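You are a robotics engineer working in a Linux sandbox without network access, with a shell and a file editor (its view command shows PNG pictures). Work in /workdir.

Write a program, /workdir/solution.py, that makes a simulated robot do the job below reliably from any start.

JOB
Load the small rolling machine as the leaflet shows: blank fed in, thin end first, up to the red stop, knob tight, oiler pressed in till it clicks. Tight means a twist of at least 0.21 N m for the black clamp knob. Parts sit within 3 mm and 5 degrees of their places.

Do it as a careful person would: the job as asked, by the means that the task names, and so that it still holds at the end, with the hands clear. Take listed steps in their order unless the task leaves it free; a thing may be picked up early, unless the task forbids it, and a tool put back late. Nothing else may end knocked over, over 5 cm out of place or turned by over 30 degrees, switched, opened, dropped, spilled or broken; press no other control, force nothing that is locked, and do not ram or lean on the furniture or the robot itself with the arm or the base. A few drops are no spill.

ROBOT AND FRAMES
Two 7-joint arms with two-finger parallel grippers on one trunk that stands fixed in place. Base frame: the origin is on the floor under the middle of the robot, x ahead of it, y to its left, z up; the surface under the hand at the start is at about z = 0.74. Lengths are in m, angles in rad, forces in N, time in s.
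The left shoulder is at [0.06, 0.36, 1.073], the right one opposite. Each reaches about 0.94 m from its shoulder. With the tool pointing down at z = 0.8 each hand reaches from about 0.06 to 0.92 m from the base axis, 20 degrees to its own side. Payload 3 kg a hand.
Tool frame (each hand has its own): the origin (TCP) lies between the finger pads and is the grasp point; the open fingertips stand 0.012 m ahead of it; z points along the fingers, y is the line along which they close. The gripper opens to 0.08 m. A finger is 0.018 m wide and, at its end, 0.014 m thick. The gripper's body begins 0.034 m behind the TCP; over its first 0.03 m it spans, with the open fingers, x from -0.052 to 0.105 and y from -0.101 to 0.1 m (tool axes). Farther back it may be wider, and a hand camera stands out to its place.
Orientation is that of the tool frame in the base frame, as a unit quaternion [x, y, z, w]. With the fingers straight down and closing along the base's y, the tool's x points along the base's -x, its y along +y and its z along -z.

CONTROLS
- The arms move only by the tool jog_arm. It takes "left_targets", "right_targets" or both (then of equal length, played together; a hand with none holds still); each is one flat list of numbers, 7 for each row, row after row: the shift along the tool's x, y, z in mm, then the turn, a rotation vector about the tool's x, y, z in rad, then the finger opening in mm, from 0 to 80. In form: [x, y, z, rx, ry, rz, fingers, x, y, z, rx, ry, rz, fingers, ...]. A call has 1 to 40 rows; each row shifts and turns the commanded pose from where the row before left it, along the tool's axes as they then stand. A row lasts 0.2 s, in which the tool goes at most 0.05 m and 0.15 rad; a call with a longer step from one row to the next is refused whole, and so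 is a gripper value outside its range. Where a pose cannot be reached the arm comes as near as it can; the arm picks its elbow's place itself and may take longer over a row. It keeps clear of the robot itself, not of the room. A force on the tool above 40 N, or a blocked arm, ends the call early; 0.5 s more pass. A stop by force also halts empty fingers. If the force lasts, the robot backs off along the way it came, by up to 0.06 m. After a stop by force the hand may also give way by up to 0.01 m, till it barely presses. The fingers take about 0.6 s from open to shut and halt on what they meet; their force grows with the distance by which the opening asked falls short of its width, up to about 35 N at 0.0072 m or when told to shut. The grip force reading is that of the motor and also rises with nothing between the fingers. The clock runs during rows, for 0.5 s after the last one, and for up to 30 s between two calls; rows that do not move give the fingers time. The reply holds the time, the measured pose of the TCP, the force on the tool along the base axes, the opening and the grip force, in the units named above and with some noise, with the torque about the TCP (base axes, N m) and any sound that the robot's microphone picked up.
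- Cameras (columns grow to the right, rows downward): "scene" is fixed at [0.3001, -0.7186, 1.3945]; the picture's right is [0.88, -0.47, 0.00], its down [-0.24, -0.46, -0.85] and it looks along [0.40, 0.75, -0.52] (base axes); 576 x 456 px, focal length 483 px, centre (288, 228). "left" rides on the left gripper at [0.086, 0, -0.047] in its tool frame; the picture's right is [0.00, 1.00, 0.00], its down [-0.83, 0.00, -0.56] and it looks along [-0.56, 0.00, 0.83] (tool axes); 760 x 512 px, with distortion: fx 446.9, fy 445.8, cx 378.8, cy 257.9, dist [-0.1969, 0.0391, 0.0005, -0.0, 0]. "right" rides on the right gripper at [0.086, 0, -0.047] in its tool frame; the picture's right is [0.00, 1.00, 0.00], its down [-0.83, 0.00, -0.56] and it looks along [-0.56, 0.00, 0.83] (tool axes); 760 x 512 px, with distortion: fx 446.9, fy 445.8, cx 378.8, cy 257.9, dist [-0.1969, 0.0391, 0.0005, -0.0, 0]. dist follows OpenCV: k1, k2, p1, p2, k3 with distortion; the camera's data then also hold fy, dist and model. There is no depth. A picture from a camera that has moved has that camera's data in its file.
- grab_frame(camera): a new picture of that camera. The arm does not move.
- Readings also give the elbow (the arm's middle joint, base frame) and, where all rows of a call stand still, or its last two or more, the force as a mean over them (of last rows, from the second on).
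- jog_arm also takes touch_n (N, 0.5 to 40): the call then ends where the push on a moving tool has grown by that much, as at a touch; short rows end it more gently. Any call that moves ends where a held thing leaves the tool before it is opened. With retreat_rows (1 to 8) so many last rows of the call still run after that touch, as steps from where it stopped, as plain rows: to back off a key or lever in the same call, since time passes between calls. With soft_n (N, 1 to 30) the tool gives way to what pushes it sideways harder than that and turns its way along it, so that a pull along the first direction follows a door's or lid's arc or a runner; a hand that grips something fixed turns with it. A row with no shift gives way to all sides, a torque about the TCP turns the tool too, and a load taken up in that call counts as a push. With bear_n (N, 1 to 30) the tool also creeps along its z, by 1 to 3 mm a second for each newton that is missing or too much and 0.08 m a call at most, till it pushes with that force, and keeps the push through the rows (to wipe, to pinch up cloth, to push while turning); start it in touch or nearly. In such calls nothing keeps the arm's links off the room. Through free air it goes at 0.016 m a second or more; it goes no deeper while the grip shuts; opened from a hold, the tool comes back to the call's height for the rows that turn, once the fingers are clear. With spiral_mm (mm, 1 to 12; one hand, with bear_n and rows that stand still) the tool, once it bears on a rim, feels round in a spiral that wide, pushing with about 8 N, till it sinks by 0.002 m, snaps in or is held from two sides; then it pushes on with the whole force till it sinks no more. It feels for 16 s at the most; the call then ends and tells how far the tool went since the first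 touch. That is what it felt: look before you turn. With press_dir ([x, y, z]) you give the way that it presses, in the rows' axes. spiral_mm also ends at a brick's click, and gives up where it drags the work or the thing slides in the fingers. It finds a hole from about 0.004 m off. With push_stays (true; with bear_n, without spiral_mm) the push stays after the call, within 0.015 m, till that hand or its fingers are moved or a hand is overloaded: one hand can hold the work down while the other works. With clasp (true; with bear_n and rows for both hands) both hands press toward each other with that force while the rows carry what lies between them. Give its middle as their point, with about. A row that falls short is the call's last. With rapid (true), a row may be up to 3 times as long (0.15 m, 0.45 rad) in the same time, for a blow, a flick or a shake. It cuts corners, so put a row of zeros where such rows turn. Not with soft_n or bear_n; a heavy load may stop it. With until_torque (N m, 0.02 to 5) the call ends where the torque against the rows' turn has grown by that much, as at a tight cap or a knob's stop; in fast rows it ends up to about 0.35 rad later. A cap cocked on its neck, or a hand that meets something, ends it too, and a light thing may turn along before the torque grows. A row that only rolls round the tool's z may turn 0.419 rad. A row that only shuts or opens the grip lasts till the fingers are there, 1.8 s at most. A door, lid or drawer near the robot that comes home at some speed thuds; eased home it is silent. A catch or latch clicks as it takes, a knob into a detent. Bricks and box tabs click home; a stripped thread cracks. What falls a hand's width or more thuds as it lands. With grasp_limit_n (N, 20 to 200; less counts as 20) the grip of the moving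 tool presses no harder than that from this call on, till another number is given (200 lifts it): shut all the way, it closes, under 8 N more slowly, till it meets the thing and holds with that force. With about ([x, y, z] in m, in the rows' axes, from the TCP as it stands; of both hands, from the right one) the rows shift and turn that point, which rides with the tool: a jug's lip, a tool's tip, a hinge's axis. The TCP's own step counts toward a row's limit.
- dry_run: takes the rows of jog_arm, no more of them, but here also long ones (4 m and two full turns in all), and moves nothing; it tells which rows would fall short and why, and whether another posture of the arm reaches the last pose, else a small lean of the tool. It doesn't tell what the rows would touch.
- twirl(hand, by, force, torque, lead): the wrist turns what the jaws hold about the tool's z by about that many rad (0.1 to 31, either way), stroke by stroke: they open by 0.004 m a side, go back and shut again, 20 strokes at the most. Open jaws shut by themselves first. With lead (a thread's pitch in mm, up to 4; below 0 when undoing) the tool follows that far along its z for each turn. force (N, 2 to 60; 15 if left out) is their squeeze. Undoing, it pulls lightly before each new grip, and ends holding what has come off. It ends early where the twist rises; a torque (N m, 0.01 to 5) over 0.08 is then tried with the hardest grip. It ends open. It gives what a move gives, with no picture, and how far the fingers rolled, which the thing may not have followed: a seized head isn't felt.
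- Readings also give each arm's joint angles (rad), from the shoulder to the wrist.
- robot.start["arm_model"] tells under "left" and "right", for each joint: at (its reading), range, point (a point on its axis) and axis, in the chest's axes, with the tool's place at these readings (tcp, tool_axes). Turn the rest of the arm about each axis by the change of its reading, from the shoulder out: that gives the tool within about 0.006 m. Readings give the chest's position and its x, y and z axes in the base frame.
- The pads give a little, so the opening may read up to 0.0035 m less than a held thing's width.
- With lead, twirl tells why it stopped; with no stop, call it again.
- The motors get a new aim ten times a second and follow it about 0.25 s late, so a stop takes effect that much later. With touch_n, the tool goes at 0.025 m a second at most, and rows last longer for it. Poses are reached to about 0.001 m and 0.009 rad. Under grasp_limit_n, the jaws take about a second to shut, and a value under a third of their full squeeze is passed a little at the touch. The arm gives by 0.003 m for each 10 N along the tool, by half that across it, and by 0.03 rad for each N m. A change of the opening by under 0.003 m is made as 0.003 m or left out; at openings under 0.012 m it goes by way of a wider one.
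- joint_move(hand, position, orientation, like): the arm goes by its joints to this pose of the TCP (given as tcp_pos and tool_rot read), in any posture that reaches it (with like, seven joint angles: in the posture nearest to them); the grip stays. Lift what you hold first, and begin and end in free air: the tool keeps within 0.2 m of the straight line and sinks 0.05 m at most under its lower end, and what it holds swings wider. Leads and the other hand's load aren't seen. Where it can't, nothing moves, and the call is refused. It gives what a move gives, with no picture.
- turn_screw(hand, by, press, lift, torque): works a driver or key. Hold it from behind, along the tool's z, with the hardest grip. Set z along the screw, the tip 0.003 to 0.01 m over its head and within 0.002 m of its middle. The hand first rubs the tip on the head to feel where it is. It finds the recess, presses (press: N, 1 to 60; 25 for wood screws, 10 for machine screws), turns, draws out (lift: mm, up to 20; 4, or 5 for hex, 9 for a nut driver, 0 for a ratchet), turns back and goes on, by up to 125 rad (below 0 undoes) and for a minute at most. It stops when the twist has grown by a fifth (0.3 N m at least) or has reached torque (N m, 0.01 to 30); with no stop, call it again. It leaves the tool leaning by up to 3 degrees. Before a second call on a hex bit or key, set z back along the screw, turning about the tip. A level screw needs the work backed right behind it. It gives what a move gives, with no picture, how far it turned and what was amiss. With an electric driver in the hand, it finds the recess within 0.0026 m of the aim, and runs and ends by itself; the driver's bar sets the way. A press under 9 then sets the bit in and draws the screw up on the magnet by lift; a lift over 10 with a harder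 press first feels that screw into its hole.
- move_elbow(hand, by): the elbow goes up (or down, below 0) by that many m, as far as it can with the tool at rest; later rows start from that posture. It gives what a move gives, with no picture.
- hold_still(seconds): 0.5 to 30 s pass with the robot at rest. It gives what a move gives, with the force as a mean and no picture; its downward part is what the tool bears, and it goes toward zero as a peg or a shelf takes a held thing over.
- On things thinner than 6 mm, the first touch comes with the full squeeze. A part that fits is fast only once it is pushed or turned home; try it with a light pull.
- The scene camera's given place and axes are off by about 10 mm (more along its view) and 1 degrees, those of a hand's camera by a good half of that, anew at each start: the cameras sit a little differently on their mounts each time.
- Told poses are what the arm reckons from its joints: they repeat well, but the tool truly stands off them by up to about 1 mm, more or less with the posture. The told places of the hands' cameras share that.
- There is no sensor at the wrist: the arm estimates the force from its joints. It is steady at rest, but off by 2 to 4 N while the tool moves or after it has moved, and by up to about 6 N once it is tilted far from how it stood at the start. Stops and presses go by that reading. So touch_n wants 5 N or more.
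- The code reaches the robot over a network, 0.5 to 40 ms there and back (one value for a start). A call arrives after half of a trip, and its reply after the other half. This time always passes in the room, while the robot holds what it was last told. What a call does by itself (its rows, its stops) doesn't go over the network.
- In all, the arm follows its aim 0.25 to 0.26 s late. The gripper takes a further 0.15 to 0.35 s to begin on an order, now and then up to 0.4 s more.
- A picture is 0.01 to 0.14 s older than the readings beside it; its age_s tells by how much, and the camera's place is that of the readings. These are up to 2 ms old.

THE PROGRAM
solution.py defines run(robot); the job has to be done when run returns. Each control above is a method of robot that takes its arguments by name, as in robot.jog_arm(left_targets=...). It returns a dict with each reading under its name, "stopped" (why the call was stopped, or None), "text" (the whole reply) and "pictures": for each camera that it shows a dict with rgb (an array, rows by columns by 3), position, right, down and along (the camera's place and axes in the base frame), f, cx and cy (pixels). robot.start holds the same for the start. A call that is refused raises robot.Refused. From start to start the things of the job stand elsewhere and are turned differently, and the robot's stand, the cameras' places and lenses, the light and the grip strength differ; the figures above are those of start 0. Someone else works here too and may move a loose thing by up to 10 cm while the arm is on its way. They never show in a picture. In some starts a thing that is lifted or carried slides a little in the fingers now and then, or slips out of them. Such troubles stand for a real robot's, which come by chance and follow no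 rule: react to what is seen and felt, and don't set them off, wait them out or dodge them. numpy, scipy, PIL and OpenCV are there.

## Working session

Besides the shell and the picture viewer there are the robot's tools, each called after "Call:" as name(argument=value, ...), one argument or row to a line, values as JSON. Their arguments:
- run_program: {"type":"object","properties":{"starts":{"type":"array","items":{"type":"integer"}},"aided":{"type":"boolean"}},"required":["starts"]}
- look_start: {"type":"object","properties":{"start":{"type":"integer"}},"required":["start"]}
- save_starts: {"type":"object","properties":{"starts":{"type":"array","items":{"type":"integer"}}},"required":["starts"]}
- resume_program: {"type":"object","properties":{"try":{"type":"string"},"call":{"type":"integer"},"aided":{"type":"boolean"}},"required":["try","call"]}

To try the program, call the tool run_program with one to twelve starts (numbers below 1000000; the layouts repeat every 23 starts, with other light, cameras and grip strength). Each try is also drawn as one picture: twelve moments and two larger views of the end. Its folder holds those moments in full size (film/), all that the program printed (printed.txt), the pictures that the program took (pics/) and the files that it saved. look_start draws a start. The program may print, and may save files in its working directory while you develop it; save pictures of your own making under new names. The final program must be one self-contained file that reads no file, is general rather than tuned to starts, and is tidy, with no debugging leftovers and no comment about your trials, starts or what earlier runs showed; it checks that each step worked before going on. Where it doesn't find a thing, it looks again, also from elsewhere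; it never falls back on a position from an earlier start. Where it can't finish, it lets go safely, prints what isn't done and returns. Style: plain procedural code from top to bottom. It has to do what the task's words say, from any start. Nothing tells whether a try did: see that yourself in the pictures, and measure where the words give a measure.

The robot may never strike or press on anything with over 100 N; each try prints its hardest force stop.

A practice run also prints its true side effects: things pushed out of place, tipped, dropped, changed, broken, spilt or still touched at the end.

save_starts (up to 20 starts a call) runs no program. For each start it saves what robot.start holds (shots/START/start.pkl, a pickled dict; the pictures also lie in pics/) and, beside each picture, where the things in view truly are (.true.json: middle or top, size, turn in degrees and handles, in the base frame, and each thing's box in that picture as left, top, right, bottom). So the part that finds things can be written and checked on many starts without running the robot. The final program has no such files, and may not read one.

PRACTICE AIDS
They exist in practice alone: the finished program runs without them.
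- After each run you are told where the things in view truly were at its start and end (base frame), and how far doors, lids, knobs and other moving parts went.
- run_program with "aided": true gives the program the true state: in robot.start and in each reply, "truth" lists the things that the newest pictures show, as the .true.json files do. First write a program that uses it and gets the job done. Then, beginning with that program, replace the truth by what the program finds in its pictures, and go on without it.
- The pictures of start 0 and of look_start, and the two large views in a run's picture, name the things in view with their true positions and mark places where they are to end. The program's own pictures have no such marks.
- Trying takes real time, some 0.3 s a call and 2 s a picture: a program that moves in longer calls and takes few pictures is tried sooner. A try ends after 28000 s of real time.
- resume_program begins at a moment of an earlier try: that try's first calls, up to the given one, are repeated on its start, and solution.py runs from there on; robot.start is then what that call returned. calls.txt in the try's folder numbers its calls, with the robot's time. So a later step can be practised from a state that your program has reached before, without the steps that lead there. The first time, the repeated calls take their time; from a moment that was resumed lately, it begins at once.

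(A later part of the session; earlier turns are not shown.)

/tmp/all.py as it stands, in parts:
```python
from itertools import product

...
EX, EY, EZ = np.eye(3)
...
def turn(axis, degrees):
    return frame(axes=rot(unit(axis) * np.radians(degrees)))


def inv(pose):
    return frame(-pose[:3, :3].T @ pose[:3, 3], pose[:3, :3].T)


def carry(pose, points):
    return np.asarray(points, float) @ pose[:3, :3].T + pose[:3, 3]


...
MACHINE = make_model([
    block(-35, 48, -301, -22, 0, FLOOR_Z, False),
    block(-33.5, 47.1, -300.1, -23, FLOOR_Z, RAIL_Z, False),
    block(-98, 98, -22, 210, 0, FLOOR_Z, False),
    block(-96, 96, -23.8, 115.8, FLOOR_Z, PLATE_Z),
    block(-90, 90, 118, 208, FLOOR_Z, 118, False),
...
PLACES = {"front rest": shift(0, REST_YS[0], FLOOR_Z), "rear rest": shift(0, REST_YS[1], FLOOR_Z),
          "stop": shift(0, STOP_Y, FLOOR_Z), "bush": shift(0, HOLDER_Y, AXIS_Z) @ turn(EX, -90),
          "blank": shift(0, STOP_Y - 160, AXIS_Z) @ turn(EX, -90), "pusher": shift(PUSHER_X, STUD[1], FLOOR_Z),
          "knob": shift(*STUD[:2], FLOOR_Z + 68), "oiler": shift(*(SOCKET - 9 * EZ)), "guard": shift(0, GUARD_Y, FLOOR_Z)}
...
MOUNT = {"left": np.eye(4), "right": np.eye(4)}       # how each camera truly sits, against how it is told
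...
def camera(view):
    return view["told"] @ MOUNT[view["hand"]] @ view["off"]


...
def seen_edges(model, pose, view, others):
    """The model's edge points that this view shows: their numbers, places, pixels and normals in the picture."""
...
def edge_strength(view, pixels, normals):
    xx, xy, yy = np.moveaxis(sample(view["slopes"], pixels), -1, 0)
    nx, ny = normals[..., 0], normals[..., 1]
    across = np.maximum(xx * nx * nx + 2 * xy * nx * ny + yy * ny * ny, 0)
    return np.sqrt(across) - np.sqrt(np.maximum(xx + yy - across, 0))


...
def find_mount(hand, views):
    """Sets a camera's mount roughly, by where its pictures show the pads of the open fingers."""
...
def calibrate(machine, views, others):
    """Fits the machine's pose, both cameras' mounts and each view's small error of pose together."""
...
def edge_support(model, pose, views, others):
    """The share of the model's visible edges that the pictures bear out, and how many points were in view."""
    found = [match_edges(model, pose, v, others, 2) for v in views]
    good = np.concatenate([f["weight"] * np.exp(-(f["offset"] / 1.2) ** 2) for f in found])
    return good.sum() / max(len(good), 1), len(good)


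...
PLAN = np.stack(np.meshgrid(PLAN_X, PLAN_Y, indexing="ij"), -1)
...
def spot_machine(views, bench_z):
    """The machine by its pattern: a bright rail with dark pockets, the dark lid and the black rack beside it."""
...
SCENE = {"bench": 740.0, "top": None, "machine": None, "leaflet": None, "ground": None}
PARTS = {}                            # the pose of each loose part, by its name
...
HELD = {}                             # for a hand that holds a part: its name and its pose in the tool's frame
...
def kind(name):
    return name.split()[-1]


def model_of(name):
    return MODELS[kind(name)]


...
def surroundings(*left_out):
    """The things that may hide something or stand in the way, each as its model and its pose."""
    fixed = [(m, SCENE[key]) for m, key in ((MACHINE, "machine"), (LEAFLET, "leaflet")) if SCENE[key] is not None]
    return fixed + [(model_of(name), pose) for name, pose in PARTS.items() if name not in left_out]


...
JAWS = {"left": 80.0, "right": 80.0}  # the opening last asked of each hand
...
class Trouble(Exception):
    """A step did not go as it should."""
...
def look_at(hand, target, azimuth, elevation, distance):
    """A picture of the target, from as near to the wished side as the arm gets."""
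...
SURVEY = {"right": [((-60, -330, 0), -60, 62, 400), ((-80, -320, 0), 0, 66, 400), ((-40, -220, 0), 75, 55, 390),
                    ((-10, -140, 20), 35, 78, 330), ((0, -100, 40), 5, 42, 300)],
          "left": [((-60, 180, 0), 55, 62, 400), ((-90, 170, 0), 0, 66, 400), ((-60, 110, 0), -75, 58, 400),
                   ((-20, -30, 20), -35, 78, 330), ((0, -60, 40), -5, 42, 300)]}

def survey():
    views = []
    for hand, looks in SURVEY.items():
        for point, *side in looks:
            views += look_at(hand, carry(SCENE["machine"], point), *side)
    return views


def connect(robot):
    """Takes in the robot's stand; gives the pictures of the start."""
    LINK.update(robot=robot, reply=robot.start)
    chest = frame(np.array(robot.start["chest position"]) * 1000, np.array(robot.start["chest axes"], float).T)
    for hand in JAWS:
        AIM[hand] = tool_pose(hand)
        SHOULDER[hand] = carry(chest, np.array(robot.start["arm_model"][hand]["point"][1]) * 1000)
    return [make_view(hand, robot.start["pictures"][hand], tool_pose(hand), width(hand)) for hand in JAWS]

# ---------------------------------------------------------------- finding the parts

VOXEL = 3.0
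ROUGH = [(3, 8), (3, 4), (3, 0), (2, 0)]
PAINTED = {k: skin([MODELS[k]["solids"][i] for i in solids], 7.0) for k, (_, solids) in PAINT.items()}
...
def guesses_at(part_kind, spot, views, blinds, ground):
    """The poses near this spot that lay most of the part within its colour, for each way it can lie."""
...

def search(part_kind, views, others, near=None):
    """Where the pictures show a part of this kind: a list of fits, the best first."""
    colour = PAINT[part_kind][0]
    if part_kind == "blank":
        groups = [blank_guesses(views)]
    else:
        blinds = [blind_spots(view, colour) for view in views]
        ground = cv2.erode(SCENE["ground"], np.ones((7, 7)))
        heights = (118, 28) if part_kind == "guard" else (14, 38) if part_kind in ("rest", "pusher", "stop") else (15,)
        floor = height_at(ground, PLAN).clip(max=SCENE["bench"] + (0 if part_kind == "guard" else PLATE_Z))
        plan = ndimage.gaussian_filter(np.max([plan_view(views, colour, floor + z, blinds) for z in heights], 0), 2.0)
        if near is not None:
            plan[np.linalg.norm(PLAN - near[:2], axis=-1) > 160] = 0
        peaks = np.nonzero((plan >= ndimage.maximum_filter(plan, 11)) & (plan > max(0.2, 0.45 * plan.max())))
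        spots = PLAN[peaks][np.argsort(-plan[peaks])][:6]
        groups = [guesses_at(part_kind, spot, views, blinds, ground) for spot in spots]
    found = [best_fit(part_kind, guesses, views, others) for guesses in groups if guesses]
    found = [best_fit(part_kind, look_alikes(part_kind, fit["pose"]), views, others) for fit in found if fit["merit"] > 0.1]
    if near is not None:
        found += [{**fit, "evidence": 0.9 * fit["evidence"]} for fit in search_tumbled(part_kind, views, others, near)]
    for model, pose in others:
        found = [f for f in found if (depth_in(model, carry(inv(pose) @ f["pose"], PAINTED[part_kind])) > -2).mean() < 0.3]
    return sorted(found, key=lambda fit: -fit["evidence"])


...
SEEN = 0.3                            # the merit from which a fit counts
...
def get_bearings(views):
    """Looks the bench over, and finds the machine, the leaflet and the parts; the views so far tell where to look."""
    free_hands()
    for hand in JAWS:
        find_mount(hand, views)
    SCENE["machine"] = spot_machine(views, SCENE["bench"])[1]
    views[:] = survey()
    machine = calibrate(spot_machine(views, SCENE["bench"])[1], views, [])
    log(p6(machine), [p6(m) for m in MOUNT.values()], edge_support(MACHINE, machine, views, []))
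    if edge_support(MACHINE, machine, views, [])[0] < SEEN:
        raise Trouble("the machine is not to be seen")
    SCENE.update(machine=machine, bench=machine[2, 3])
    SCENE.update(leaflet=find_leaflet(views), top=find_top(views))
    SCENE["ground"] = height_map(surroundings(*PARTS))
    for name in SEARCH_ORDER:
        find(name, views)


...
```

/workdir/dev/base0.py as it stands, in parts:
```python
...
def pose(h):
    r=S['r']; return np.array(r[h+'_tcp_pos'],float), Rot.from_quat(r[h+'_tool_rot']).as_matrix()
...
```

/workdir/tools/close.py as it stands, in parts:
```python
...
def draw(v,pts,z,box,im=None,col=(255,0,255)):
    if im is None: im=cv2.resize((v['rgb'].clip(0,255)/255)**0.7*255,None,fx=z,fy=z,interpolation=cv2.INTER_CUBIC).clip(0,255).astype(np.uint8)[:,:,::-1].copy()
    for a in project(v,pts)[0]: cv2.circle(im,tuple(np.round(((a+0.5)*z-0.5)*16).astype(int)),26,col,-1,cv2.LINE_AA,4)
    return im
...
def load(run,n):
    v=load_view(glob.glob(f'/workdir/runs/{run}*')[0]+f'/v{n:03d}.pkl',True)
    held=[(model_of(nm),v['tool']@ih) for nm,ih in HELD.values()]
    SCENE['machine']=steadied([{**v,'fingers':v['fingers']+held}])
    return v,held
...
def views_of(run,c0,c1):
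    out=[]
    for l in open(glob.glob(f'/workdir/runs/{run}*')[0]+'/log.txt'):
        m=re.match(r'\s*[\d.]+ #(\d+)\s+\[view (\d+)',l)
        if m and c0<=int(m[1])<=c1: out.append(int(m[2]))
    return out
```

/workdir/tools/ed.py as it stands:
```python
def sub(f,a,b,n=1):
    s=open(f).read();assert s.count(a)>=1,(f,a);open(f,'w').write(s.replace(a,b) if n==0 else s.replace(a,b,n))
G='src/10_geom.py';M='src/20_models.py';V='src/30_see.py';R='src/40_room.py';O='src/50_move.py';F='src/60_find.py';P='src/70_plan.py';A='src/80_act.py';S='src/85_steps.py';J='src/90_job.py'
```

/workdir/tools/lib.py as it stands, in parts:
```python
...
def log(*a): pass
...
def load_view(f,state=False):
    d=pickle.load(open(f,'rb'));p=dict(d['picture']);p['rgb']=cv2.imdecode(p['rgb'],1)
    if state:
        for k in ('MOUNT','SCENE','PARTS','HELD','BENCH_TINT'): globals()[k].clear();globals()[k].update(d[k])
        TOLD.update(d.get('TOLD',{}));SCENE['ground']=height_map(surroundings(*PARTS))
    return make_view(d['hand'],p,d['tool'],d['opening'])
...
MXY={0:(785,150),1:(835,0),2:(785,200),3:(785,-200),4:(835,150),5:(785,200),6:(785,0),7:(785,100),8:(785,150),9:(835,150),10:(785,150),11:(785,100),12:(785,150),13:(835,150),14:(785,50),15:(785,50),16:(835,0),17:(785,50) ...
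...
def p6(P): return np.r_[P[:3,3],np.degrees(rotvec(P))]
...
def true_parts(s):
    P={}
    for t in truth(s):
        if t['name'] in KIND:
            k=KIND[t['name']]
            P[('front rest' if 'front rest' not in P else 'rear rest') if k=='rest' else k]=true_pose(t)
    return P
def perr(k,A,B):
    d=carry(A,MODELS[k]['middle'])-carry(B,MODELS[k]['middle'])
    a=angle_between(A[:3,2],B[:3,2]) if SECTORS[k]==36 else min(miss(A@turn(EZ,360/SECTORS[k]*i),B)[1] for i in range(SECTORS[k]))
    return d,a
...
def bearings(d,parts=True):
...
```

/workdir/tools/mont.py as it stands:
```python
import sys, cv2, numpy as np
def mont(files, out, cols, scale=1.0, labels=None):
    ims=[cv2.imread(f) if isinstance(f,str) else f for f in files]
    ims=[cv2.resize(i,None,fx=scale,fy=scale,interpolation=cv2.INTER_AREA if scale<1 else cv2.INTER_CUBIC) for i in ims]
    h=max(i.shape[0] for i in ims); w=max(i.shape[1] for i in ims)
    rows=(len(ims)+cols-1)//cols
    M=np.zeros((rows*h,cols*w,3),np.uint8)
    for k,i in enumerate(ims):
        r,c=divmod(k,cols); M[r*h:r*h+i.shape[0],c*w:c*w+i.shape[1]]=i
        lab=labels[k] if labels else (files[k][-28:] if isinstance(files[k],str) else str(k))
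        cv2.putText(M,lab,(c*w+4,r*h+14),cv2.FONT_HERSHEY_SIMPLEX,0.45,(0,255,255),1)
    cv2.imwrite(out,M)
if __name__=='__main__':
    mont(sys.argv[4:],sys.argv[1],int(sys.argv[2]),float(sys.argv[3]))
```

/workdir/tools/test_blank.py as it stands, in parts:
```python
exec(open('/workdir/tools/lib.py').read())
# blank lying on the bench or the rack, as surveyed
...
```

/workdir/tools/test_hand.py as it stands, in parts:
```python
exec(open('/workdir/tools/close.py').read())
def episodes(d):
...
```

View /tmp/o.png

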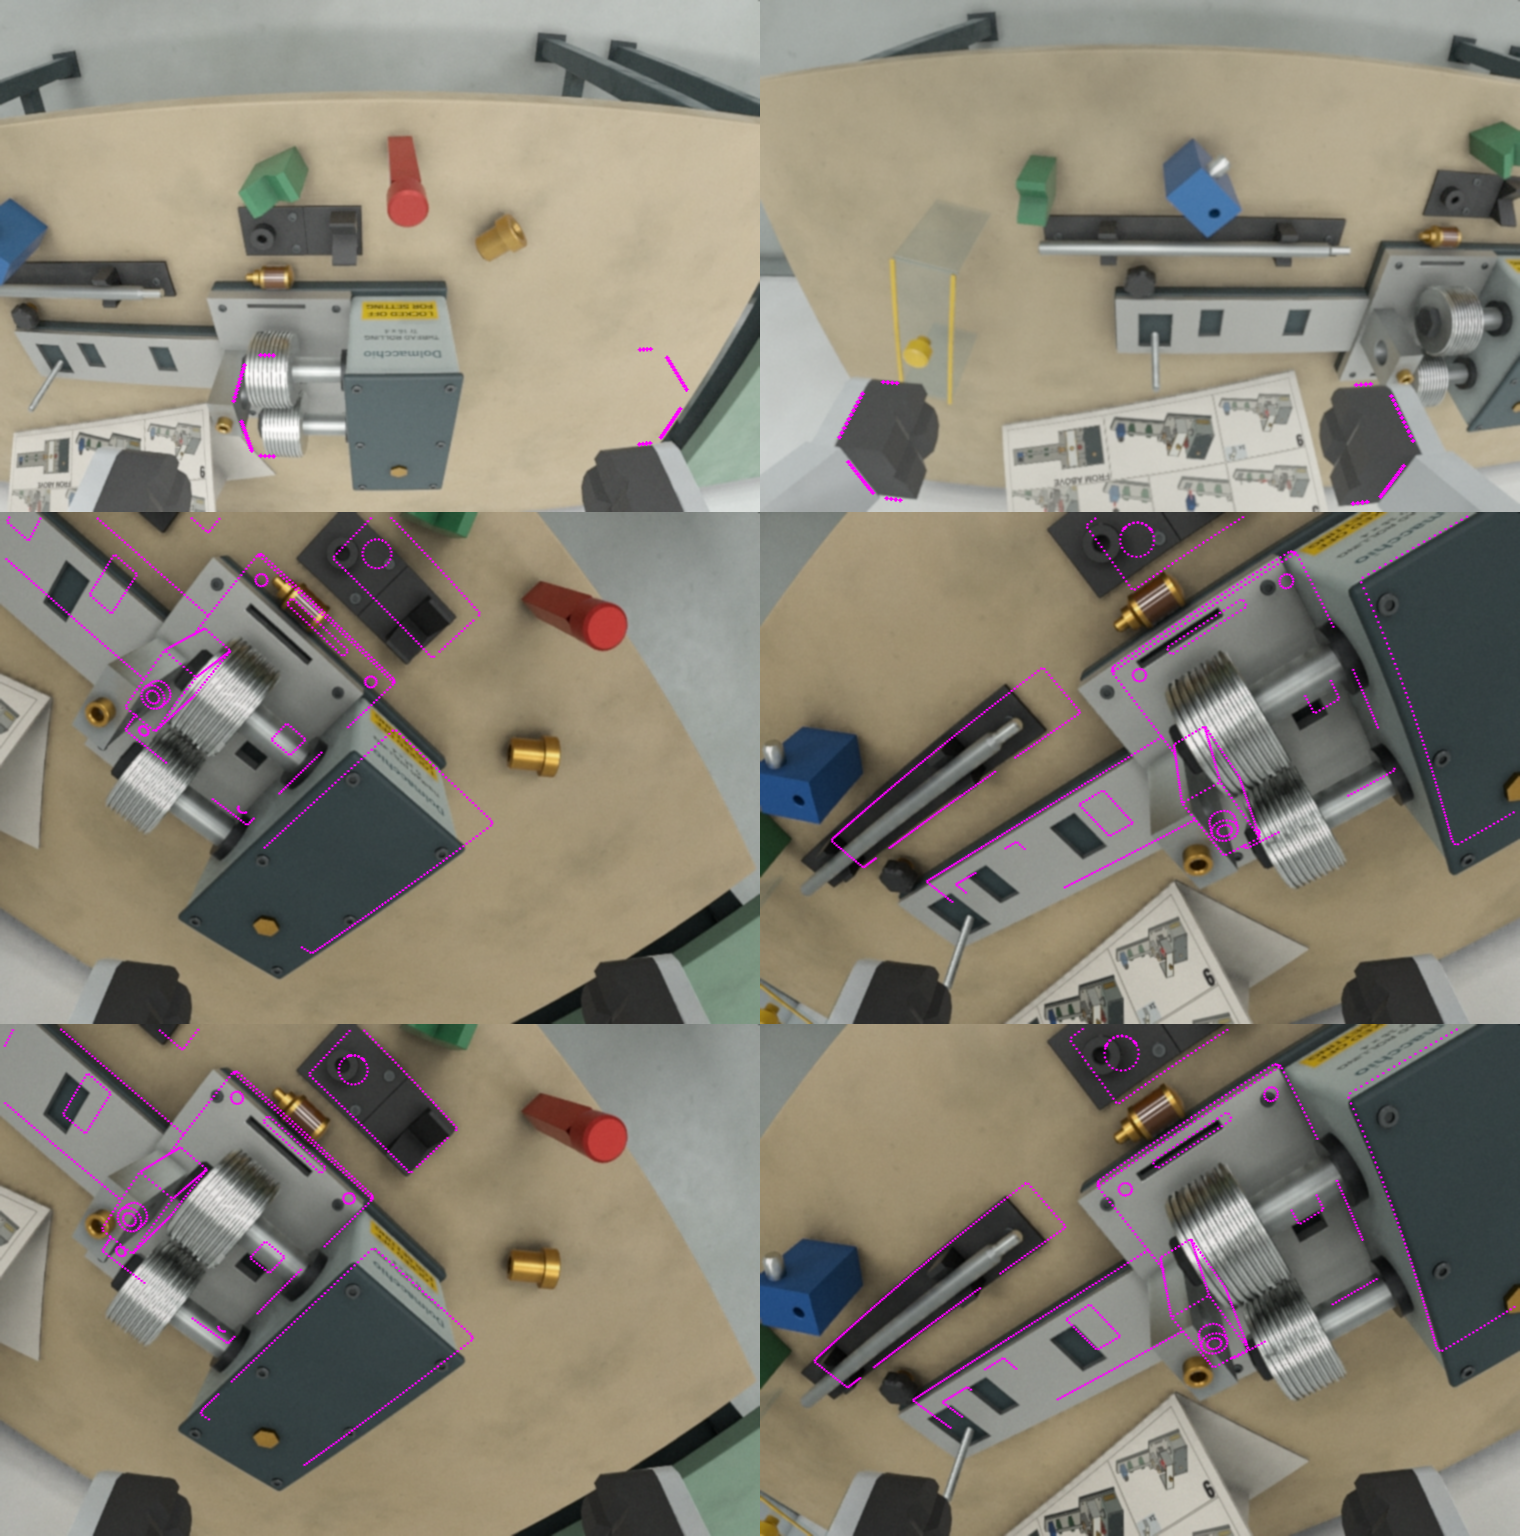

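```bash
cd /workdir && cat > /tmp/e.py <<'E'
exec(open('tools/ed.py').read())
sub(F,'''        if near is not None:
            plan[np.linalg.norm(PLAN - near[:2], axis=-1) > 160] = 0
        peaks = np.nonzero((plan >= ndimage.maximum_filter(plan, 11)) & (plan > max(0.2, 0.45 * plan.max())))
        spots = PLAN[peaks][np.argsort(-plan[peaks])][:6]
        groups = [guesses_at(part_kind, spot, views, blinds, ground) for spot in spots]
''','''        plan *= ndimage.binary_dilation(SCENE["top"], iterations=6)
        if near is not None:
            plan[np.linalg.norm(PLAN - near[:2], axis=-1) > 160] = 0
        groups = [guesses_at(part_kind, spot, views, blinds, ground) for spot in peaks_of(plan)]
''')
sub(F,'''def search(part_kind''','''def peaks_of(plan):
    """The spots where a plan view is strongest, one for each peak."""
    tops, count = ndimage.label((plan >= ndimage.maximum_filter(plan, 11)) & (plan > max(0.2, 0.45 * plan.max())))
    cells = ndimage.maximum_position(plan, tops, range(1, count + 1)) if count else []
    return [PLAN[cell] for cell in sorted(cells, key=lambda cell: -plan[cell])[:7]]


def search(part_kind''')
sub(J,'''    for hand in JAWS:
        find_mount(hand, views)
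    SCENE["machine"] = spot_machine(views, SCENE["bench"])[1]
    views[:] = survey()
    machine = calibrate(spot_machine(views, SCENE["bench"])[1], views, [])
    log(p6(machine), [p6(m) for m in MOUNT.values()], edge_support(MACHINE, machine, views, []))
    if edge_support(MACHINE, machine, views, [])[0] < SEEN:
        raise Trouble("the machine is not to be seen")
''','''    SCENE["machine"] = spot_machine(views, SCENE["bench"])[1]
    views[:] = survey()
    for hand in JAWS:
        find_mount(hand, views)
    machine = calibrate(spot_machine(views, SCENE["bench"])[1], views, [])
    log(p6(machine), [p6(m) for m in MOUNT.values()], edge_support(MACHINE, machine, views, []))
    if min(edge_support(MACHINE, machine, [v for v in views if v["hand"] == hand], [])[0] for hand in JAWS) < 0.45:
        raise Trouble("the machine is not to be made out")
''')
sub(O,'''

def survey():
    views = []
    for hand, looks in SURVEY.items():
        for point, *side in looks:
            views += look_at(hand, carry(SCENE["machine"], point), *side)
    return views
''','''SWINGS = cycle([(0, 0), (25, 50), (-25, -50), (12, -25), (-12, 25)])


def survey():
    """Pictures of the whole bench; each survey is swung and shifted against the one before."""
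    swing, aside = next(SWINGS)
    return [view for hand, looks in SURVEY.items() for point, azimuth, *rest in looks
            for view in look_at(hand, carry(SCENE["machine"], point + aside * EY), azimuth + swing, *rest)]
''')
sub(G,'import product','import cycle, product')
E
python /tmp/e.py; cat > tools/test_bearings.py <<'E'
exec(open('/workdir/tools/lib.py').read())
for d in sys.argv[1:]:
    s=int(d.split('start')[1]);t=time.time()
    try: views,_=bearings(d)
    except Trouble as e: print(d,'TROUBLE',e);continue
    T=true_parts(s);o=''
    for n in PLACES:
        if n not in PARTS: o+=' MISSING '+n;continue
        e,a=min((perr(kind(n),PARTS[n],B) for m,B in T.items() if kind(m)==kind(n)),key=lambda e:np.linalg.norm(e[0]))
        if np.linalg.norm(e)>2.5 or a>4: o+=' %s(%.1f|%.0f)'%(n,np.linalg.norm(e),a)
    sup=[edge_support(MACHINE,SCENE['machine'],[v for v in views if v['hand']==h],[])[0] for h in JAWS]
    print(d[5:],(SCENE['machine'][:3,3]-(*MXY[s%23],740)).round(1),np.round(sup,2),*[m[:3,3].round() for m in MOUNT.values()],o,'%.0fs'%(time.time()-t),flush=True)
E
ls -d runs/04[2-9]_* runs/05[68]_* runs/030_* | while read d; do [ -f $d/v011.pkl ] && head -1 $d/log.txt | grep -q " #0 " && echo $d; done > /tmp/runs.txt; wc -l /tmp/runs.txt; export OMP_NUM_THREADS=1 OPENBLAS_NUM_THREADS=1; (timeout 570 python tools/test_bearings.py $(tac /tmp/runs.txt | awk 'NR%2==0') > /tmp/b0.txt 2>&1 &  timeout 570 python tools/test_bearings.py $(tac /tmp/runs.txt | awk 'NR%2==1') > /tmp/b1.txt 2>&1; wait); cat /tmp/b0.txt /tmp/b1.txt
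```

```text
32 /tmp/runs.txt
058_start91 [ 0.   0.2 -0.1] [0.87 0.82] [1. 4. 0.] [ 1. -5.  0.]  60s
058_start89 [ 0.3 -0.1 -0. ] [0.87 0.84] [-1. -1.  0.] [ 0. -3.  6.]  63s
058_start87 [0.3 0.1 0.2] [0.87 0.82] [-6. -4.  3.] [-1. -2. 17.]  56s
058_start85 [ 0.2 -0.5 -0.3] [0.85 0.85] [-1. -1. -1.] [ 7. -1.  1.]  oiler(1.0|90) 66s
056_start83 [-0.4  0.4 -0.1] [0.85 0.83] [-2.  2. -2.] [ 1. -3.  0.]  bush(1.1|29) 66s
056_start81 [-0.   0.2 -0.1] [0.87 0.86] [1. 3. 2.] [1. 4. 0.]  71s
056_start79 [-0.   0.5 -0.1] [0.79 0.78] [ 3. -1. -6.] [-3. -8.  1.]  oiler(0.4|90) 64s
056_start77 [ 0.3 -0.6 -0.3] [0.81 0.86] [ 5. -6. -4.] [ 2. -7. -5.]  oiler(0.9|17) 71s
058_start92 [-0.1 -0.4 -0.7] [0.82 0.81] [-4.  7.  9.] [-1. -2.  7.]  56s
058_start90 [ 0.1  0.  -0.1] [0.84 0.83] [-3. -3. 18.] [ 1.  6. 13.]  oiler(0.3|90) 69s
058_start88 [ 0.1  0.6 -0.1] [0.86 0.85] [-1. -3.  3.] [-2.  3.  4.]  65s
058_start86 [0.3 0.4 0.4] [0.87 0.85] [ 3. -3. 17.] [-3. -5.  2.]  60s
056_start84 [0.1 0.3 0.2] [0.87 0.85] [ 1. -2.  0.] [-2. -3. -4.]  72s
056_start82 [ 0.5 -0.4 -0.1] [0.84 0.85] [-4.  2. -1.] [ 4. -2. -1.]  69s
056_start80 [0.2 0.  0.3] [0.84 0.86] [ 7. -1.  1.] [-5.  3.  6.]  63s
056_start78 [-0.3  0.3 -0.4] [0.85 0.87] [ 1. -4.  6.] [ 1.  7. -9.]  66s
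```

```bash
cd /workdir && grep -H UNWIND runs/058*/log.txt | cut -c1-150; tools/lg 058_start87 "== guard" 150 | grep -v " push plan" | sed -n 1,75p
```

```text
runs/058_start87/log.txt: 781.4 #414    UNWIND [ 2.17  0.76 -2.55  2.65  0.43  1.19 -0.69]
runs/058_start88/log.txt: 324.4 #170    UNWIND [ 1.89  0.92 -2.34  2.62  0.64  1.31 -0.88]
runs/058_start88/log.txt: 772.3 #396    UNWIND [ 1.61  0.7  -1.41  1.82  0.73  1.09 -0.01]
runs/058_start89/log.txt: 669.0 #298    UNWIND [-2.38  1.07  2.25  2.61 -0.75  1.44  0.36]
runs/058_start91/log.txt: 277.0 #151    UNWIND [-1.57 -0.76  1.82  2.25  0.97  0.95  1.16]
runs/058_start91/log.txt: 828.8 #414    UNWIND [-1.69  0.16  1.87  2.49 -0.37  0.54  0.48]
runs/058_start92/log.txt: 272.0 #149    UNWIND [-1.97 -0.78  2.32  1.72  0.66  0.78 -1.47]
 774.0 #413 ===== guard call 413
 774.0 #413 chain 1 1
 774.0 #413 plan guard via None guard None direct inf detour 18.4
 781.4 #414 UNWIND [2.17 0.76 -2.55 2.65 0.43 1.19 -0.69]
 794.5 #419 again guard 0.67 [840.13 -404.03 740.42 -0. 0. 23.16] [0.29 0.09]
 798.1 #422 down None [-0.46 0.58 -0.31 0.07 0.11 -0.29] [0.1 1.4 0.5]
 799.9 #423 grip 23.400000000000002 24 28.3 [-0.2 1. 0.4]
 799.9 #424 in hand guard False 0.56 [0.01 -0.13 0.1 0. 0. 0.28]
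 803.0 #427 in hand guard True 0.84 [-0.01 0. 0. 0.02 0.01 0.02]
 806.7 #429 in hand guard True 0.87 [0.05 0.01 -0.02 -0.03 -0. -0.01]
 806.7 #429 machine [0.55 0.79 -0.14] [-0. 0. 0.02]
 806.7 #429 off [24.59 0.09]
 810.0 #433 in hand guard True 0.86 [0.03 -0.02 -0.03 -0.03 -0. 0.01]
 810.0 #433 machine [0.48 0.91 0.08] [-0. 0. -0.]
 810.0 #433 off [0.43 0.16]
 817.6 #439 again guard 0.67 [656.76 -314.79 740.61 0.17 -0.06 90.07] [0.15 0.06]
 817.6 #439 chain 1 1
 817.6 #439 plan guard via None guard left direct 13.9 detour 11.3
 829.6 #442 again guard 0.58 [656.82 -315.16 740.75 0.14 -0.04 90.26] [0.38 0.19]
 833.5 #445 down None [-0.04 0.43 -0.16 0.15 0.08 -0.] [-1.5 -0.5 0.2]
 834.9 #446 grip 23.400000000000002 24 27.9 [-1.2 0.1 0.1]
 834.9 #447 in hand guard False 0.68 [0.23 0.05 -0.26 0.11 -0.06 0.04]
 838.0 #450 in hand guard True 0.92 [0. 0. -0.01 -0. 0. 0.01]
 842.7 #452 in hand guard True 0.71 [0.4 0.02 -0.16 0.15 0.1 -0.06]
 842.7 #452 machine [0.21 0.4 -0.32] [0.01 -0. 0.02]
 842.7 #452 off [85.63 0.37]
 848.2 #456 machine [0.32 0.4 -0.26] [-0.02 -0.01 0.04]
 848.2 #456 off [1.86 0.33]
 850.8 #458 tip 0 [-0.08 0.49 1.01 -0.01 0.41 0.05] [-2.5 2.2 1.6]
 854.3 #462 tip -1 [-0.58 0.49 1.01 -0.01 0.41 0.05] [-1.7 1.8 2.2]
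 857.9 #466 tip 1 [-0.94 0.82 1.7 0.22 0.29 0.14] [-2.9 1.8 1.7]
 861.4 #470 tip -2 [-1.48 0.95 1.55 -0.01 0.41 0.05] [-1.7 1.7 0.6]
 864.8 #474 tip 2 [-0.94 1.1 1.72 0.26 0.15 0.01] [-4.1 1. 2.4]
 868.3 #478 tip -0.5 [-1.79 1.29 1.32 0.33 0.32 0.05] [-2.5 1.3 1.]
 871.7 #482 tip 0.5 [-1.08 1.25 1.87 -0. 0.17 0.11] [-1.9 1.5 0.7]
 875.1 #486 tip -1.5 [-1.53 1.3 1.85 0.17 0.1 0.04] [-3.5 1.6 2.4]
 878.5 #490 tip 1.5 [-1.23 1.3 1.85 0.17 0.1 0.04] [-3.2 1.5 1.3]
 882.0 #494 tip -3 [-1.68 0.85 1.44 -0.01 0.41 0.05] [-2.9 2.4 2.2]
 885.6 #498 tip 3 [0.37 0.71 2. 0.18 -0.15 0.1] [-3.8 2.2 1.1]
 886.7 #500 TROUBLE the guard does not go into its slots
 886.7 #500 ===== guard call 500
 891.6 #502 in hand guard True 0.66 [0.21 0.09 0.06 0.22 -0.06 -0.49]
 891.6 #502 put back 0 0
 900.1 #504 in hand guard True 0.68 [-0. -0. 0.1 0.14 0.01 0.25]
 900.1 #504 machine [0.15 -0.93 -0.1] [-0.02 0. 0.07]
 900.1 #504 off [25.59 0.52]
 903.7 #508 in hand guard True 0.64 [-0.14 -0.04 0.02 0.09 0.05 0.31]
 903.7 #508 machine [0.12 -0.86 -0.12] [-0.01 -0. 0.06]
 903.7 #508 off [0.82 0.29]
 911.8 #514 again guard 0.18 [707.38 390.44 740.71 -0.26 0.25 29.96] [0.23 0.17]
 911.8 #514 TROUBLE the guard is no longer where it was
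 911.8 #514 ===== guard call 514
 927.3 #522 find guard 0.67 1198 [707.48 390.95 740.44 -0.01 -0.02 23.83]
 927.3 #522 plan guard via None guard left direct 5.4 detour inf
 949.3 #524 again guard 0.68 [707.8 390.54 740.55 -0.02 -0.01 23.77] [0.53 0.07]
 953.0 #527 down None [0.3 -0.18 -0.48 0.08 0.25 0.07] [-1.1 -1.1 -0.3]
 954.4 #528 grip 23.400000000000002 24 27.7 [-1.2 -1.1 -0.1]
 954.4 #529 in hand guard False 0.62 [-0.04 0.02 -0.27 -0.03 -0. -0.07]
 957.4 #532 in hand guard True 0.84 [0.01 -0. -0.01 -0. -0.01 -0.01]
 961.0 #534 in hand guard True 0.82 [-0.05 0.01 0.04 -0.01 0.02 0.01]
 961.0 #534 machine [-0.19 -0.52 0.11] [-0.01 0.01 -0.05]
 961.0 #534 off [84.9 0.27]
 966.7 #538 in hand guard True 0.85 [-0.01 -0.02 0.01 0. -0.01 -0.02]
 966.7 #538 machine [-0.06 -0.44 -0.04] [-0.02 -0. -0.03]
 966.7 #538 off [1.57 0.26]
 969.4 #540 tip 0 [-0.62 0.34 1.22 -0.18 0.22 -0.12] [-1.7 0.2 -0.1]
 970.5 #542 in hand guard True 0.82 [0.16 -0.04 0.85 -1.37 -0.19 -4.35]
 973.3 #544 tip -1 [-0.41 -0.24 0.36 -0.39 0.03 -0.03] [-0.5 -2. 4.]
 974.5 #546 in hand guard True 0.86 [-0.02 0.12 0.02 -0.03 -0.02 0.01]
 976.5 #548 tip 1 [-1.33 -0.27 -2.89 -0. 0.15 -0.12] [-2.6 -1.5 -0.5]
 978.6 #549 level [1.1 -2.87 10.16 0.18 -0.01 -0.37] [-2. -1. -1.5]
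 979.7 #550 righted [0.85 -2.07 5.47 -0.3 -0.13 -0.45] [-0.6 -3.3 -0.8]
 981.6 #551 home False short 0.5 [-0.7 -1.7 6.]
 981.6 #552 in hand guard True 0.74 [-0.1 -0.18 0.01 -0.28 0.18 -0.53]
 981.6 #552 left at [0.87 -0.57 0.5 -0.37 -0.1 0.22] [-0.7 -1.7 6.]
```

```bash
cd /workdir && cat > /tmp/a.py <<'E'
exec(open('/workdir/tools/close.py').read())
ims=[]
for n in views_of('058_start87',450,456)+views_of('058_start87',502,502)+views_of('058_start87',538,542):
    v,held=load('058_start87',n)
    _,pts,_,_=seen_edges(*held[0],v,[])
    im=draw(v,pts[::2],1,None)
    cv2.putText(im,str(n),(10,30),0,1,(0,0,255),2)
    ims.append(im)
print(len(ims))
while len(ims)%3: ims.append(ims[0]*0)
cv2.imwrite('/tmp/o.png',cv2.resize(np.vstack([np.hstack(ims[i:i+3]) for i in range(0,len(ims),3)]),None,fx=0.85,fy=0.85,interpolation=cv2.INTER_AREA))
E
python /tmp/a.py; tools/lg 058_start88 "== guard" 150 | grep -v " push plan" | grep -vE "machine|off|down|again" | sed -n 1,45p
```

```text
6
 784.6 #402 ===== guard call 402
 784.6 #402 chain 1 1
 784.6 #402 plan guard via None guard right direct 9.8 detour 12.2
 801.7 #409 grip 23.400000000000002 24 28.1 [-1.6 0.4 2.7]
 801.7 #410 in hand guard False 0.58 [0.08 -0.18 0.05 0.16 -0.06 0.13]
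 804.7 #413 in hand guard True 0.78 [-0. -0. -0.01 -0.02 -0.01 -0.]
 809.4 #415 in hand guard True 0.58 [0.23 -0.14 0.39 0.08 0. 1.41]
 818.1 #421 tip 0 [-0.26 0.33 -0.04 -0.36 0.06 0.15] [-1.1 0. 3.3]
 819.3 #423 in hand guard True 0.55 [-0.12 0.02 0.07 0.13 0.02 0.2]
 822.0 #425 tip -1 [-0.23 0.08 0.23 -0.12 0.17 0.28] [-0.3 -1.1 1.9]
 823.2 #427 in hand guard True 0.58 [0.1 0.04 -0.12 0.65 0.54 0.93]
 825.9 #429 tip 1 [-0.67 0.15 -0.24 -0.16 0.09 0.07] [-1.2 -0.9 3.5]
 827.1 #431 in hand guard True 0.56 [-0.05 0.01 0.02 0.12 0.03 0.2]
 830.0 #433 tip -2 [-0.02 0.28 0.26 -0.19 0.17 0.28] [-1.3 0.1 3.8]
 831.2 #435 in hand guard True 0.55 [-0.06 0.01 -0.01 0.17 0.04 0.31]
 834.0 #437 tip 2 [-0.56 0.06 0.41 -0.22 0.2 -0.07] [0.7 -1.8 3.]
 835.1 #439 in hand guard True 0.57 [-0.02 0.01 -0.01 0.19 0.06 0.27]
 837.7 #441 tip -0.5 [0.36 -0.56 -3.23 -0.24 0.14 0.18] [-0.3 -0.1 -0.3]
 839.8 #442 level [-1.55 -3.38 11.61 0.38 0.67 0.26] [-0.6 0.7 4.5]
 841.1 #443 righted [-0.04 -2.26 10.61 0.34 0.52 0.22] [1.5 -0.9 7.4]
 844.6 #447 tip 0.5 [-0.01 -0.39 -2.85 -0.27 0.12 0.27] [0.9 -0.6 0.]
 846.9 #448 level [-0.33 -4.14 11.31 -0.08 0.42 -0.02] [-1.1 0.7 5.1]
 848.0 #449 righted [1.19 -2.29 10.31 -0.06 0.27 0.21] [0. -2.4 8.4]
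 851.9 #453 tip -1.5 [1.32 0.5 0.84 0.01 -0.23 0.03] [0.4 -0.1 3.]
 853.0 #455 in hand guard True 0.58 [1.03 0.05 -0.47 -0.22 -0.09 0.53]
 856.0 #457 tip 1.5 [0.23 0.51 0.55 0.12 -0.05 0.32] [0.2 -1.1 3.3]
 857.1 #459 in hand guard True 0.60 [-0.25 -0.03 0.05 0.09 -0. 0.38]
 860.0 #461 tip -3 [0.3 0.16 0.55 -0.09 0.12 0.29] [-2. -1.1 5.8]
 863.4 #465 tip 3 [-0.28 0.59 0.61 -0.13 -0.04 0.25] [-0.9 -0.9 5.1]
 864.5 #467 TROUBLE the guard does not go into its slots
 864.5 #467 ===== guard call 467
 869.7 #469 in hand guard True 0.72 [-0.63 -0.24 0.23 0.3 -0.15 0.6]
 869.7 #469 put back 0 0
 875.6 #471 in hand guard True 0.75 [-0.05 0.1 0.04 0.09 -0.11 0.14]
 878.9 #475 in hand guard True 0.79 [0.02 0.04 -0.03 0.06 -0.05 0.06]
 886.8 #481 chain 1 1
 886.8 #481 plan guard via None guard right direct 9.8 detour 12.2
 897.3 #487 grip 23.400000000000002 24 28.4 [-0.2 -1.8 1.8]
 897.3 #488 in hand guard False 0.58 [0.46 -0.08 -0.33 0.29 0.05 0.13]
 900.5 #491 in hand guard True 0.80 [-0.03 0.02 0.03 0.01 -0.02 0.04]
 905.2 #493 in hand guard True 0.79 [-0.06 -0. 0.06 -0.01 -0.02 0.04]
 913.3 #499 tip 0 [-0.86 -1.22 -3.1 -0.33 0.16 -0.02] [-0.1 -1.7 1.6]
 915.6 #500 level [-1.2 -4.06 10.13 -0.12 -0.1 0.09] [-0.4 -0.7 -0.5]
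 916.8 #501 righted [-0.83 -2.44 5.03 -0.25 -0.09 0.14] [-0.8 -2.2 1.7]
 918.7 #502 home False short 0.7 [-2.1 -1.5 6.8]
```

View /tmp/o.png

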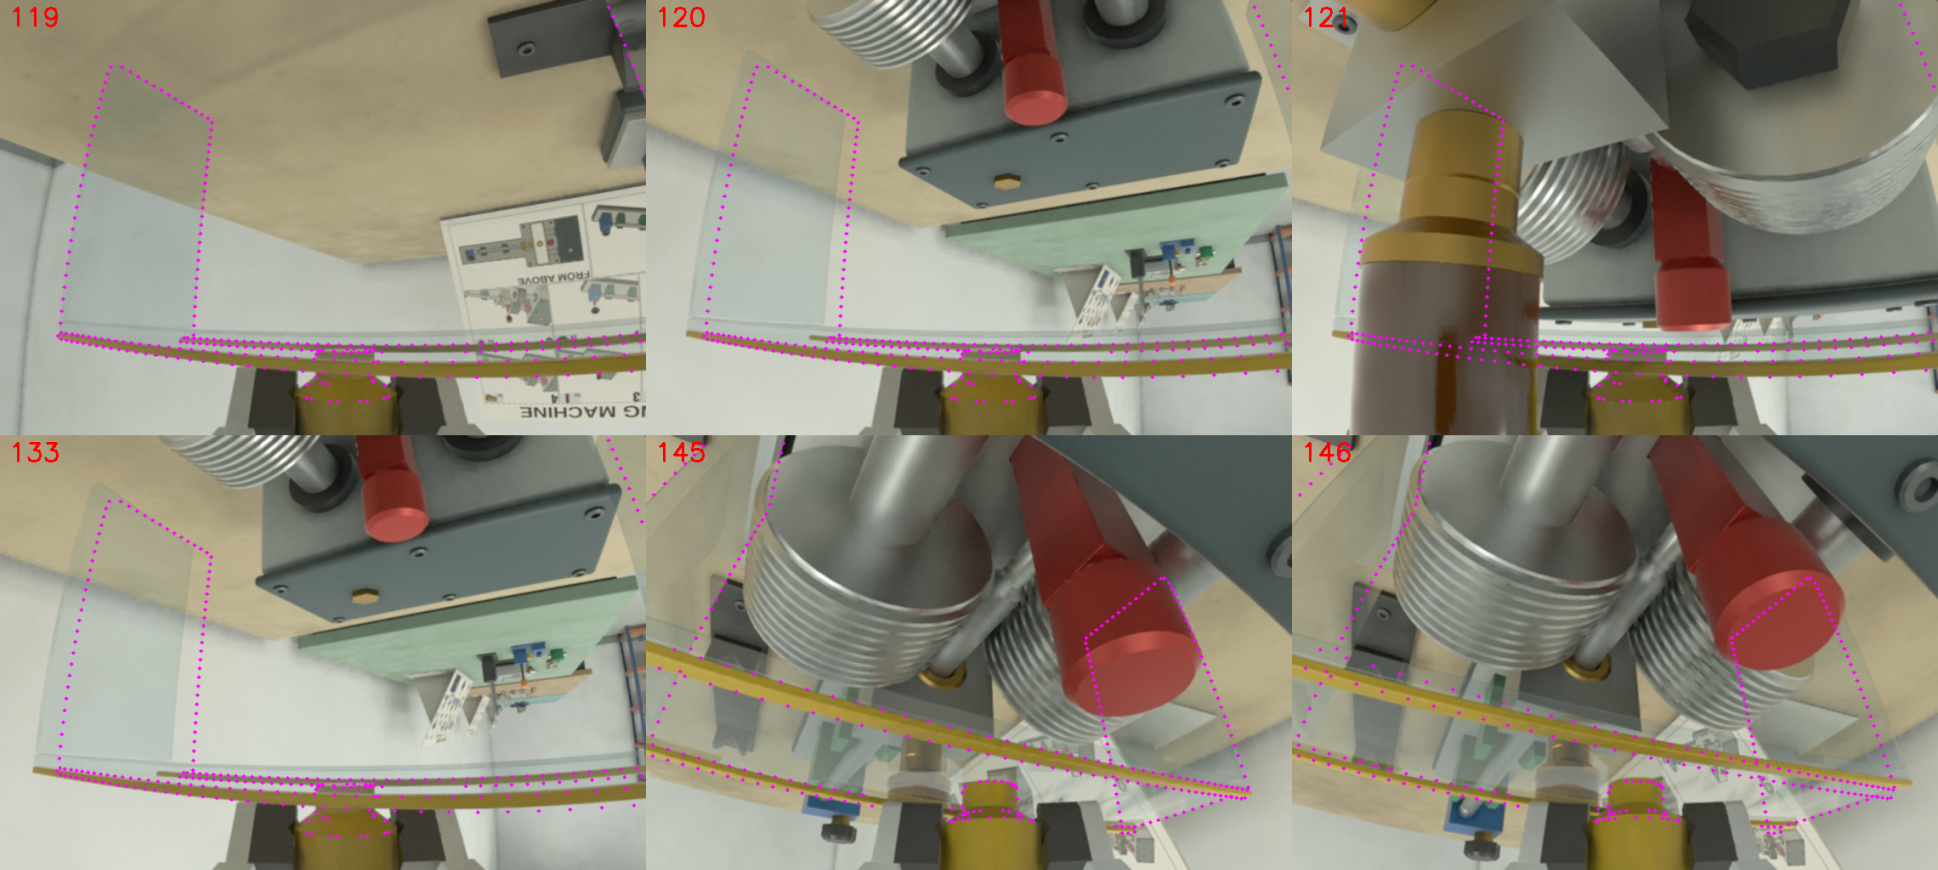

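```bash
cd /workdir && cat > /tmp/a.py <<'E'
exec(open('/workdir/tools/close.py').read())
A=np.arange(-15,15.1,0.5)
def curve(model,pose,v,others):
    out=[]
    for a in A:
        _,_,px,n=seen_edges(model,pose@turn(EZ,a),v,others)
        out.append(edge_strength(v,px,n).clip(-0.008,0.016).mean())
    return np.array(out)/0.016
for run,c0,c1 in (('058_start87',424,552),('058_start88',410,502),('049_start73',386,440)):
  for n in views_of(run,c0,c1):
    v=load_view(glob.glob(f'/workdir/runs/{run}*')[0]+f'/v{n:03d}.pkl',True)
    if not HELD: print();continue
    (nm,ih),=HELD.values()
    if nm!='guard': continue
    m=model_of(nm);P=v['tool']@ih;o=surroundings()
    vis=len(seen_edges(m,P,v,o)[0])/len(seen_edges(m,P,v,[])[0])
    c=curve(m,P,v,o);k=c.argmax()
    far=c[np.abs(A-A[k])>2].max()
    eye=carry(inv(P),camera(v)[:3,3])
    print(run[-2:],n,'vis %.2f'%vis,'eye %.0f'%(eye[2]-103),'at0 %.2f best %.1f %.2f next %.2f'%(c[30],A[k],c[k],far))
E
python /tmp/a.py | cat -s
```

```text
87 112 vis 1.00 eye 35 at0 0.78 best 0.0 0.78 next 0.32
87 113 vis 1.00 eye 35 at0 0.78 best 0.0 0.78 next 0.33
87 114 vis 1.00 eye 35 at0 0.83 best 0.0 0.83 next 0.37
87 115 vis 1.00 eye 35 at0 0.84 best 0.0 0.84 next 0.39

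87 118 vis 1.00 eye -7 at0 0.86 best 0.0 0.86 next 0.68
87 119 vis 1.00 eye -7 at0 0.92 best 0.0 0.92 next 0.68
87 120 vis 1.00 eye -7 at0 0.66 best -4.5 0.85 next 0.67
87 121 vis 0.53 eye -7 at0 0.73 best -4.5 0.83 next 0.78
87 122 vis 0.55 eye -7 at0 0.73 best -4.5 0.89 next 0.76
87 123 vis 0.55 eye -7 at0 0.70 best -6.0 0.84 next 0.74
87 124 vis 0.55 eye -7 at0 0.68 best -6.5 0.85 next 0.73
87 125 vis 0.56 eye -7 at0 0.67 best -6.5 0.87 next 0.73
87 126 vis 0.55 eye -7 at0 0.64 best -6.5 0.85 next 0.73
87 127 vis 0.55 eye -7 at0 0.67 best -6.5 0.86 next 0.73
87 128 vis 0.55 eye -7 at0 0.66 best -6.5 0.86 next 0.74
87 129 vis 0.55 eye -7 at0 0.66 best -6.5 0.87 next 0.76
87 130 vis 0.55 eye -7 at0 0.65 best -6.5 0.87 next 0.75
87 131 vis 0.56 eye -7 at0 0.64 best -6.5 0.87 next 0.74
87 132 vis 0.54 eye -7 at0 0.64 best -6.5 0.85 next 0.73
87 133 vis 1.00 eye -7 at0 0.61 best -6.5 0.90 next 0.68
87 134 vis 1.00 eye -6 at0 0.65 best -6.0 0.80 next 0.65
87 135 vis 1.00 eye -6 at0 0.66 best -6.0 0.87 next 0.66

87 142 vis 1.00 eye 27 at0 0.83 best 0.0 0.83 next 0.47
87 143 vis 1.00 eye 27 at0 0.82 best 0.0 0.82 next 0.44
87 144 vis 1.00 eye 27 at0 0.82 best 0.0 0.82 next 0.46
87 145 vis 0.85 eye 27 at0 0.85 best 0.0 0.85 next 0.50
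87 146 vis 0.87 eye 27 at0 0.38 best 4.5 0.49 next 0.45
87 147 vis 0.86 eye 28 at0 0.80 best 0.0 0.80 next 0.51
87 148 vis 0.70 eye 28 at0 0.76 best 0.5 0.77 next 0.52
88 113 vis 1.00 eye 15 at0 0.74 best -0.5 0.79 next 0.60
88 114 vis 1.00 eye 15 at0 0.82 best 0.0 0.82 next 0.61
88 115 vis 1.00 eye 15 at0 0.36 best -4.5 0.60 next 0.38
88 116 vis 0.59 eye 16 at0 0.63 best 2.5 0.67 next 0.63
88 117 vis 0.69 eye 16 at0 0.66 best -3.5 0.67 next 0.66
88 118 vis 0.70 eye 16 at0 0.63 best -3.5 0.75 next 0.64
88 119 vis 0.68 eye 15 at0 0.61 best -2.0 0.72 next 0.60
88 120 vis 0.69 eye 15 at0 0.62 best -2.0 0.79 next 0.61
88 121 vis 0.67 eye 14 at0 0.65 best -2.0 0.79 next 0.63
88 122 vis 0.55 eye 14 at0 0.57 best 14.5 0.61 next 0.60
88 123 vis 0.55 eye 14 at0 0.58 best 0.5 0.60 next 0.60
88 124 vis 0.69 eye 14 at0 0.51 best 15.0 0.55 next 0.55
88 125 vis 0.67 eye 15 at0 0.69 best 0.0 0.69 next 0.66
88 126 vis 0.59 eye 15 at0 0.73 best -0.5 0.76 next 0.59
88 127 vis 0.60 eye 15 at0 0.70 best -0.5 0.76 next 0.58
88 128 vis 1.00 eye 15 at0 0.70 best -0.5 0.78 next 0.53
88 129 vis 1.00 eye 15 at0 0.84 best 0.0 0.84 next 0.60
88 130 vis 1.00 eye 15 at0 0.83 best 0.0 0.83 next 0.58

88 133 vis 1.00 eye 15 at0 0.71 best -0.5 0.78 next 0.60
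88 134 vis 1.00 eye 15 at0 0.83 best 0.0 0.83 next 0.61
88 135 vis 1.00 eye 15 at0 0.87 best 0.0 0.87 next 0.53
88 136 vis 0.51 eye 15 at0 0.76 best 0.0 0.76 next 0.66

73 100 vis 1.00 eye 53 at0 0.43 best -0.5 0.48 next 0.25
73 101 vis 1.00 eye 54 at0 0.86 best 0.0 0.86 next 0.50
73 102 vis 1.00 eye 54 at0 0.90 best 0.0 0.90 next 0.49

73 105 vis 1.00 eye 97 at0 0.85 best 0.0 0.85 next 0.34
73 106 vis 1.00 eye 96 at0 0.89 best 0.0 0.89 next 0.35
73 107 vis 0.92 eye 96 at0 0.39 best -4.0 0.88 next 0.40
73 108 vis 0.92 eye 96 at0 0.35 best -4.0 0.89 next 0.41
73 109 vis 0.91 eye 96 at0 0.36 best -4.0 0.87 next 0.42
73 110 vis 0.93 eye 96 at0 0.37 best -4.5 0.88 next 0.42
73 111 vis 0.92 eye 96 at0 0.37 best -4.5 0.86 next 0.41
```

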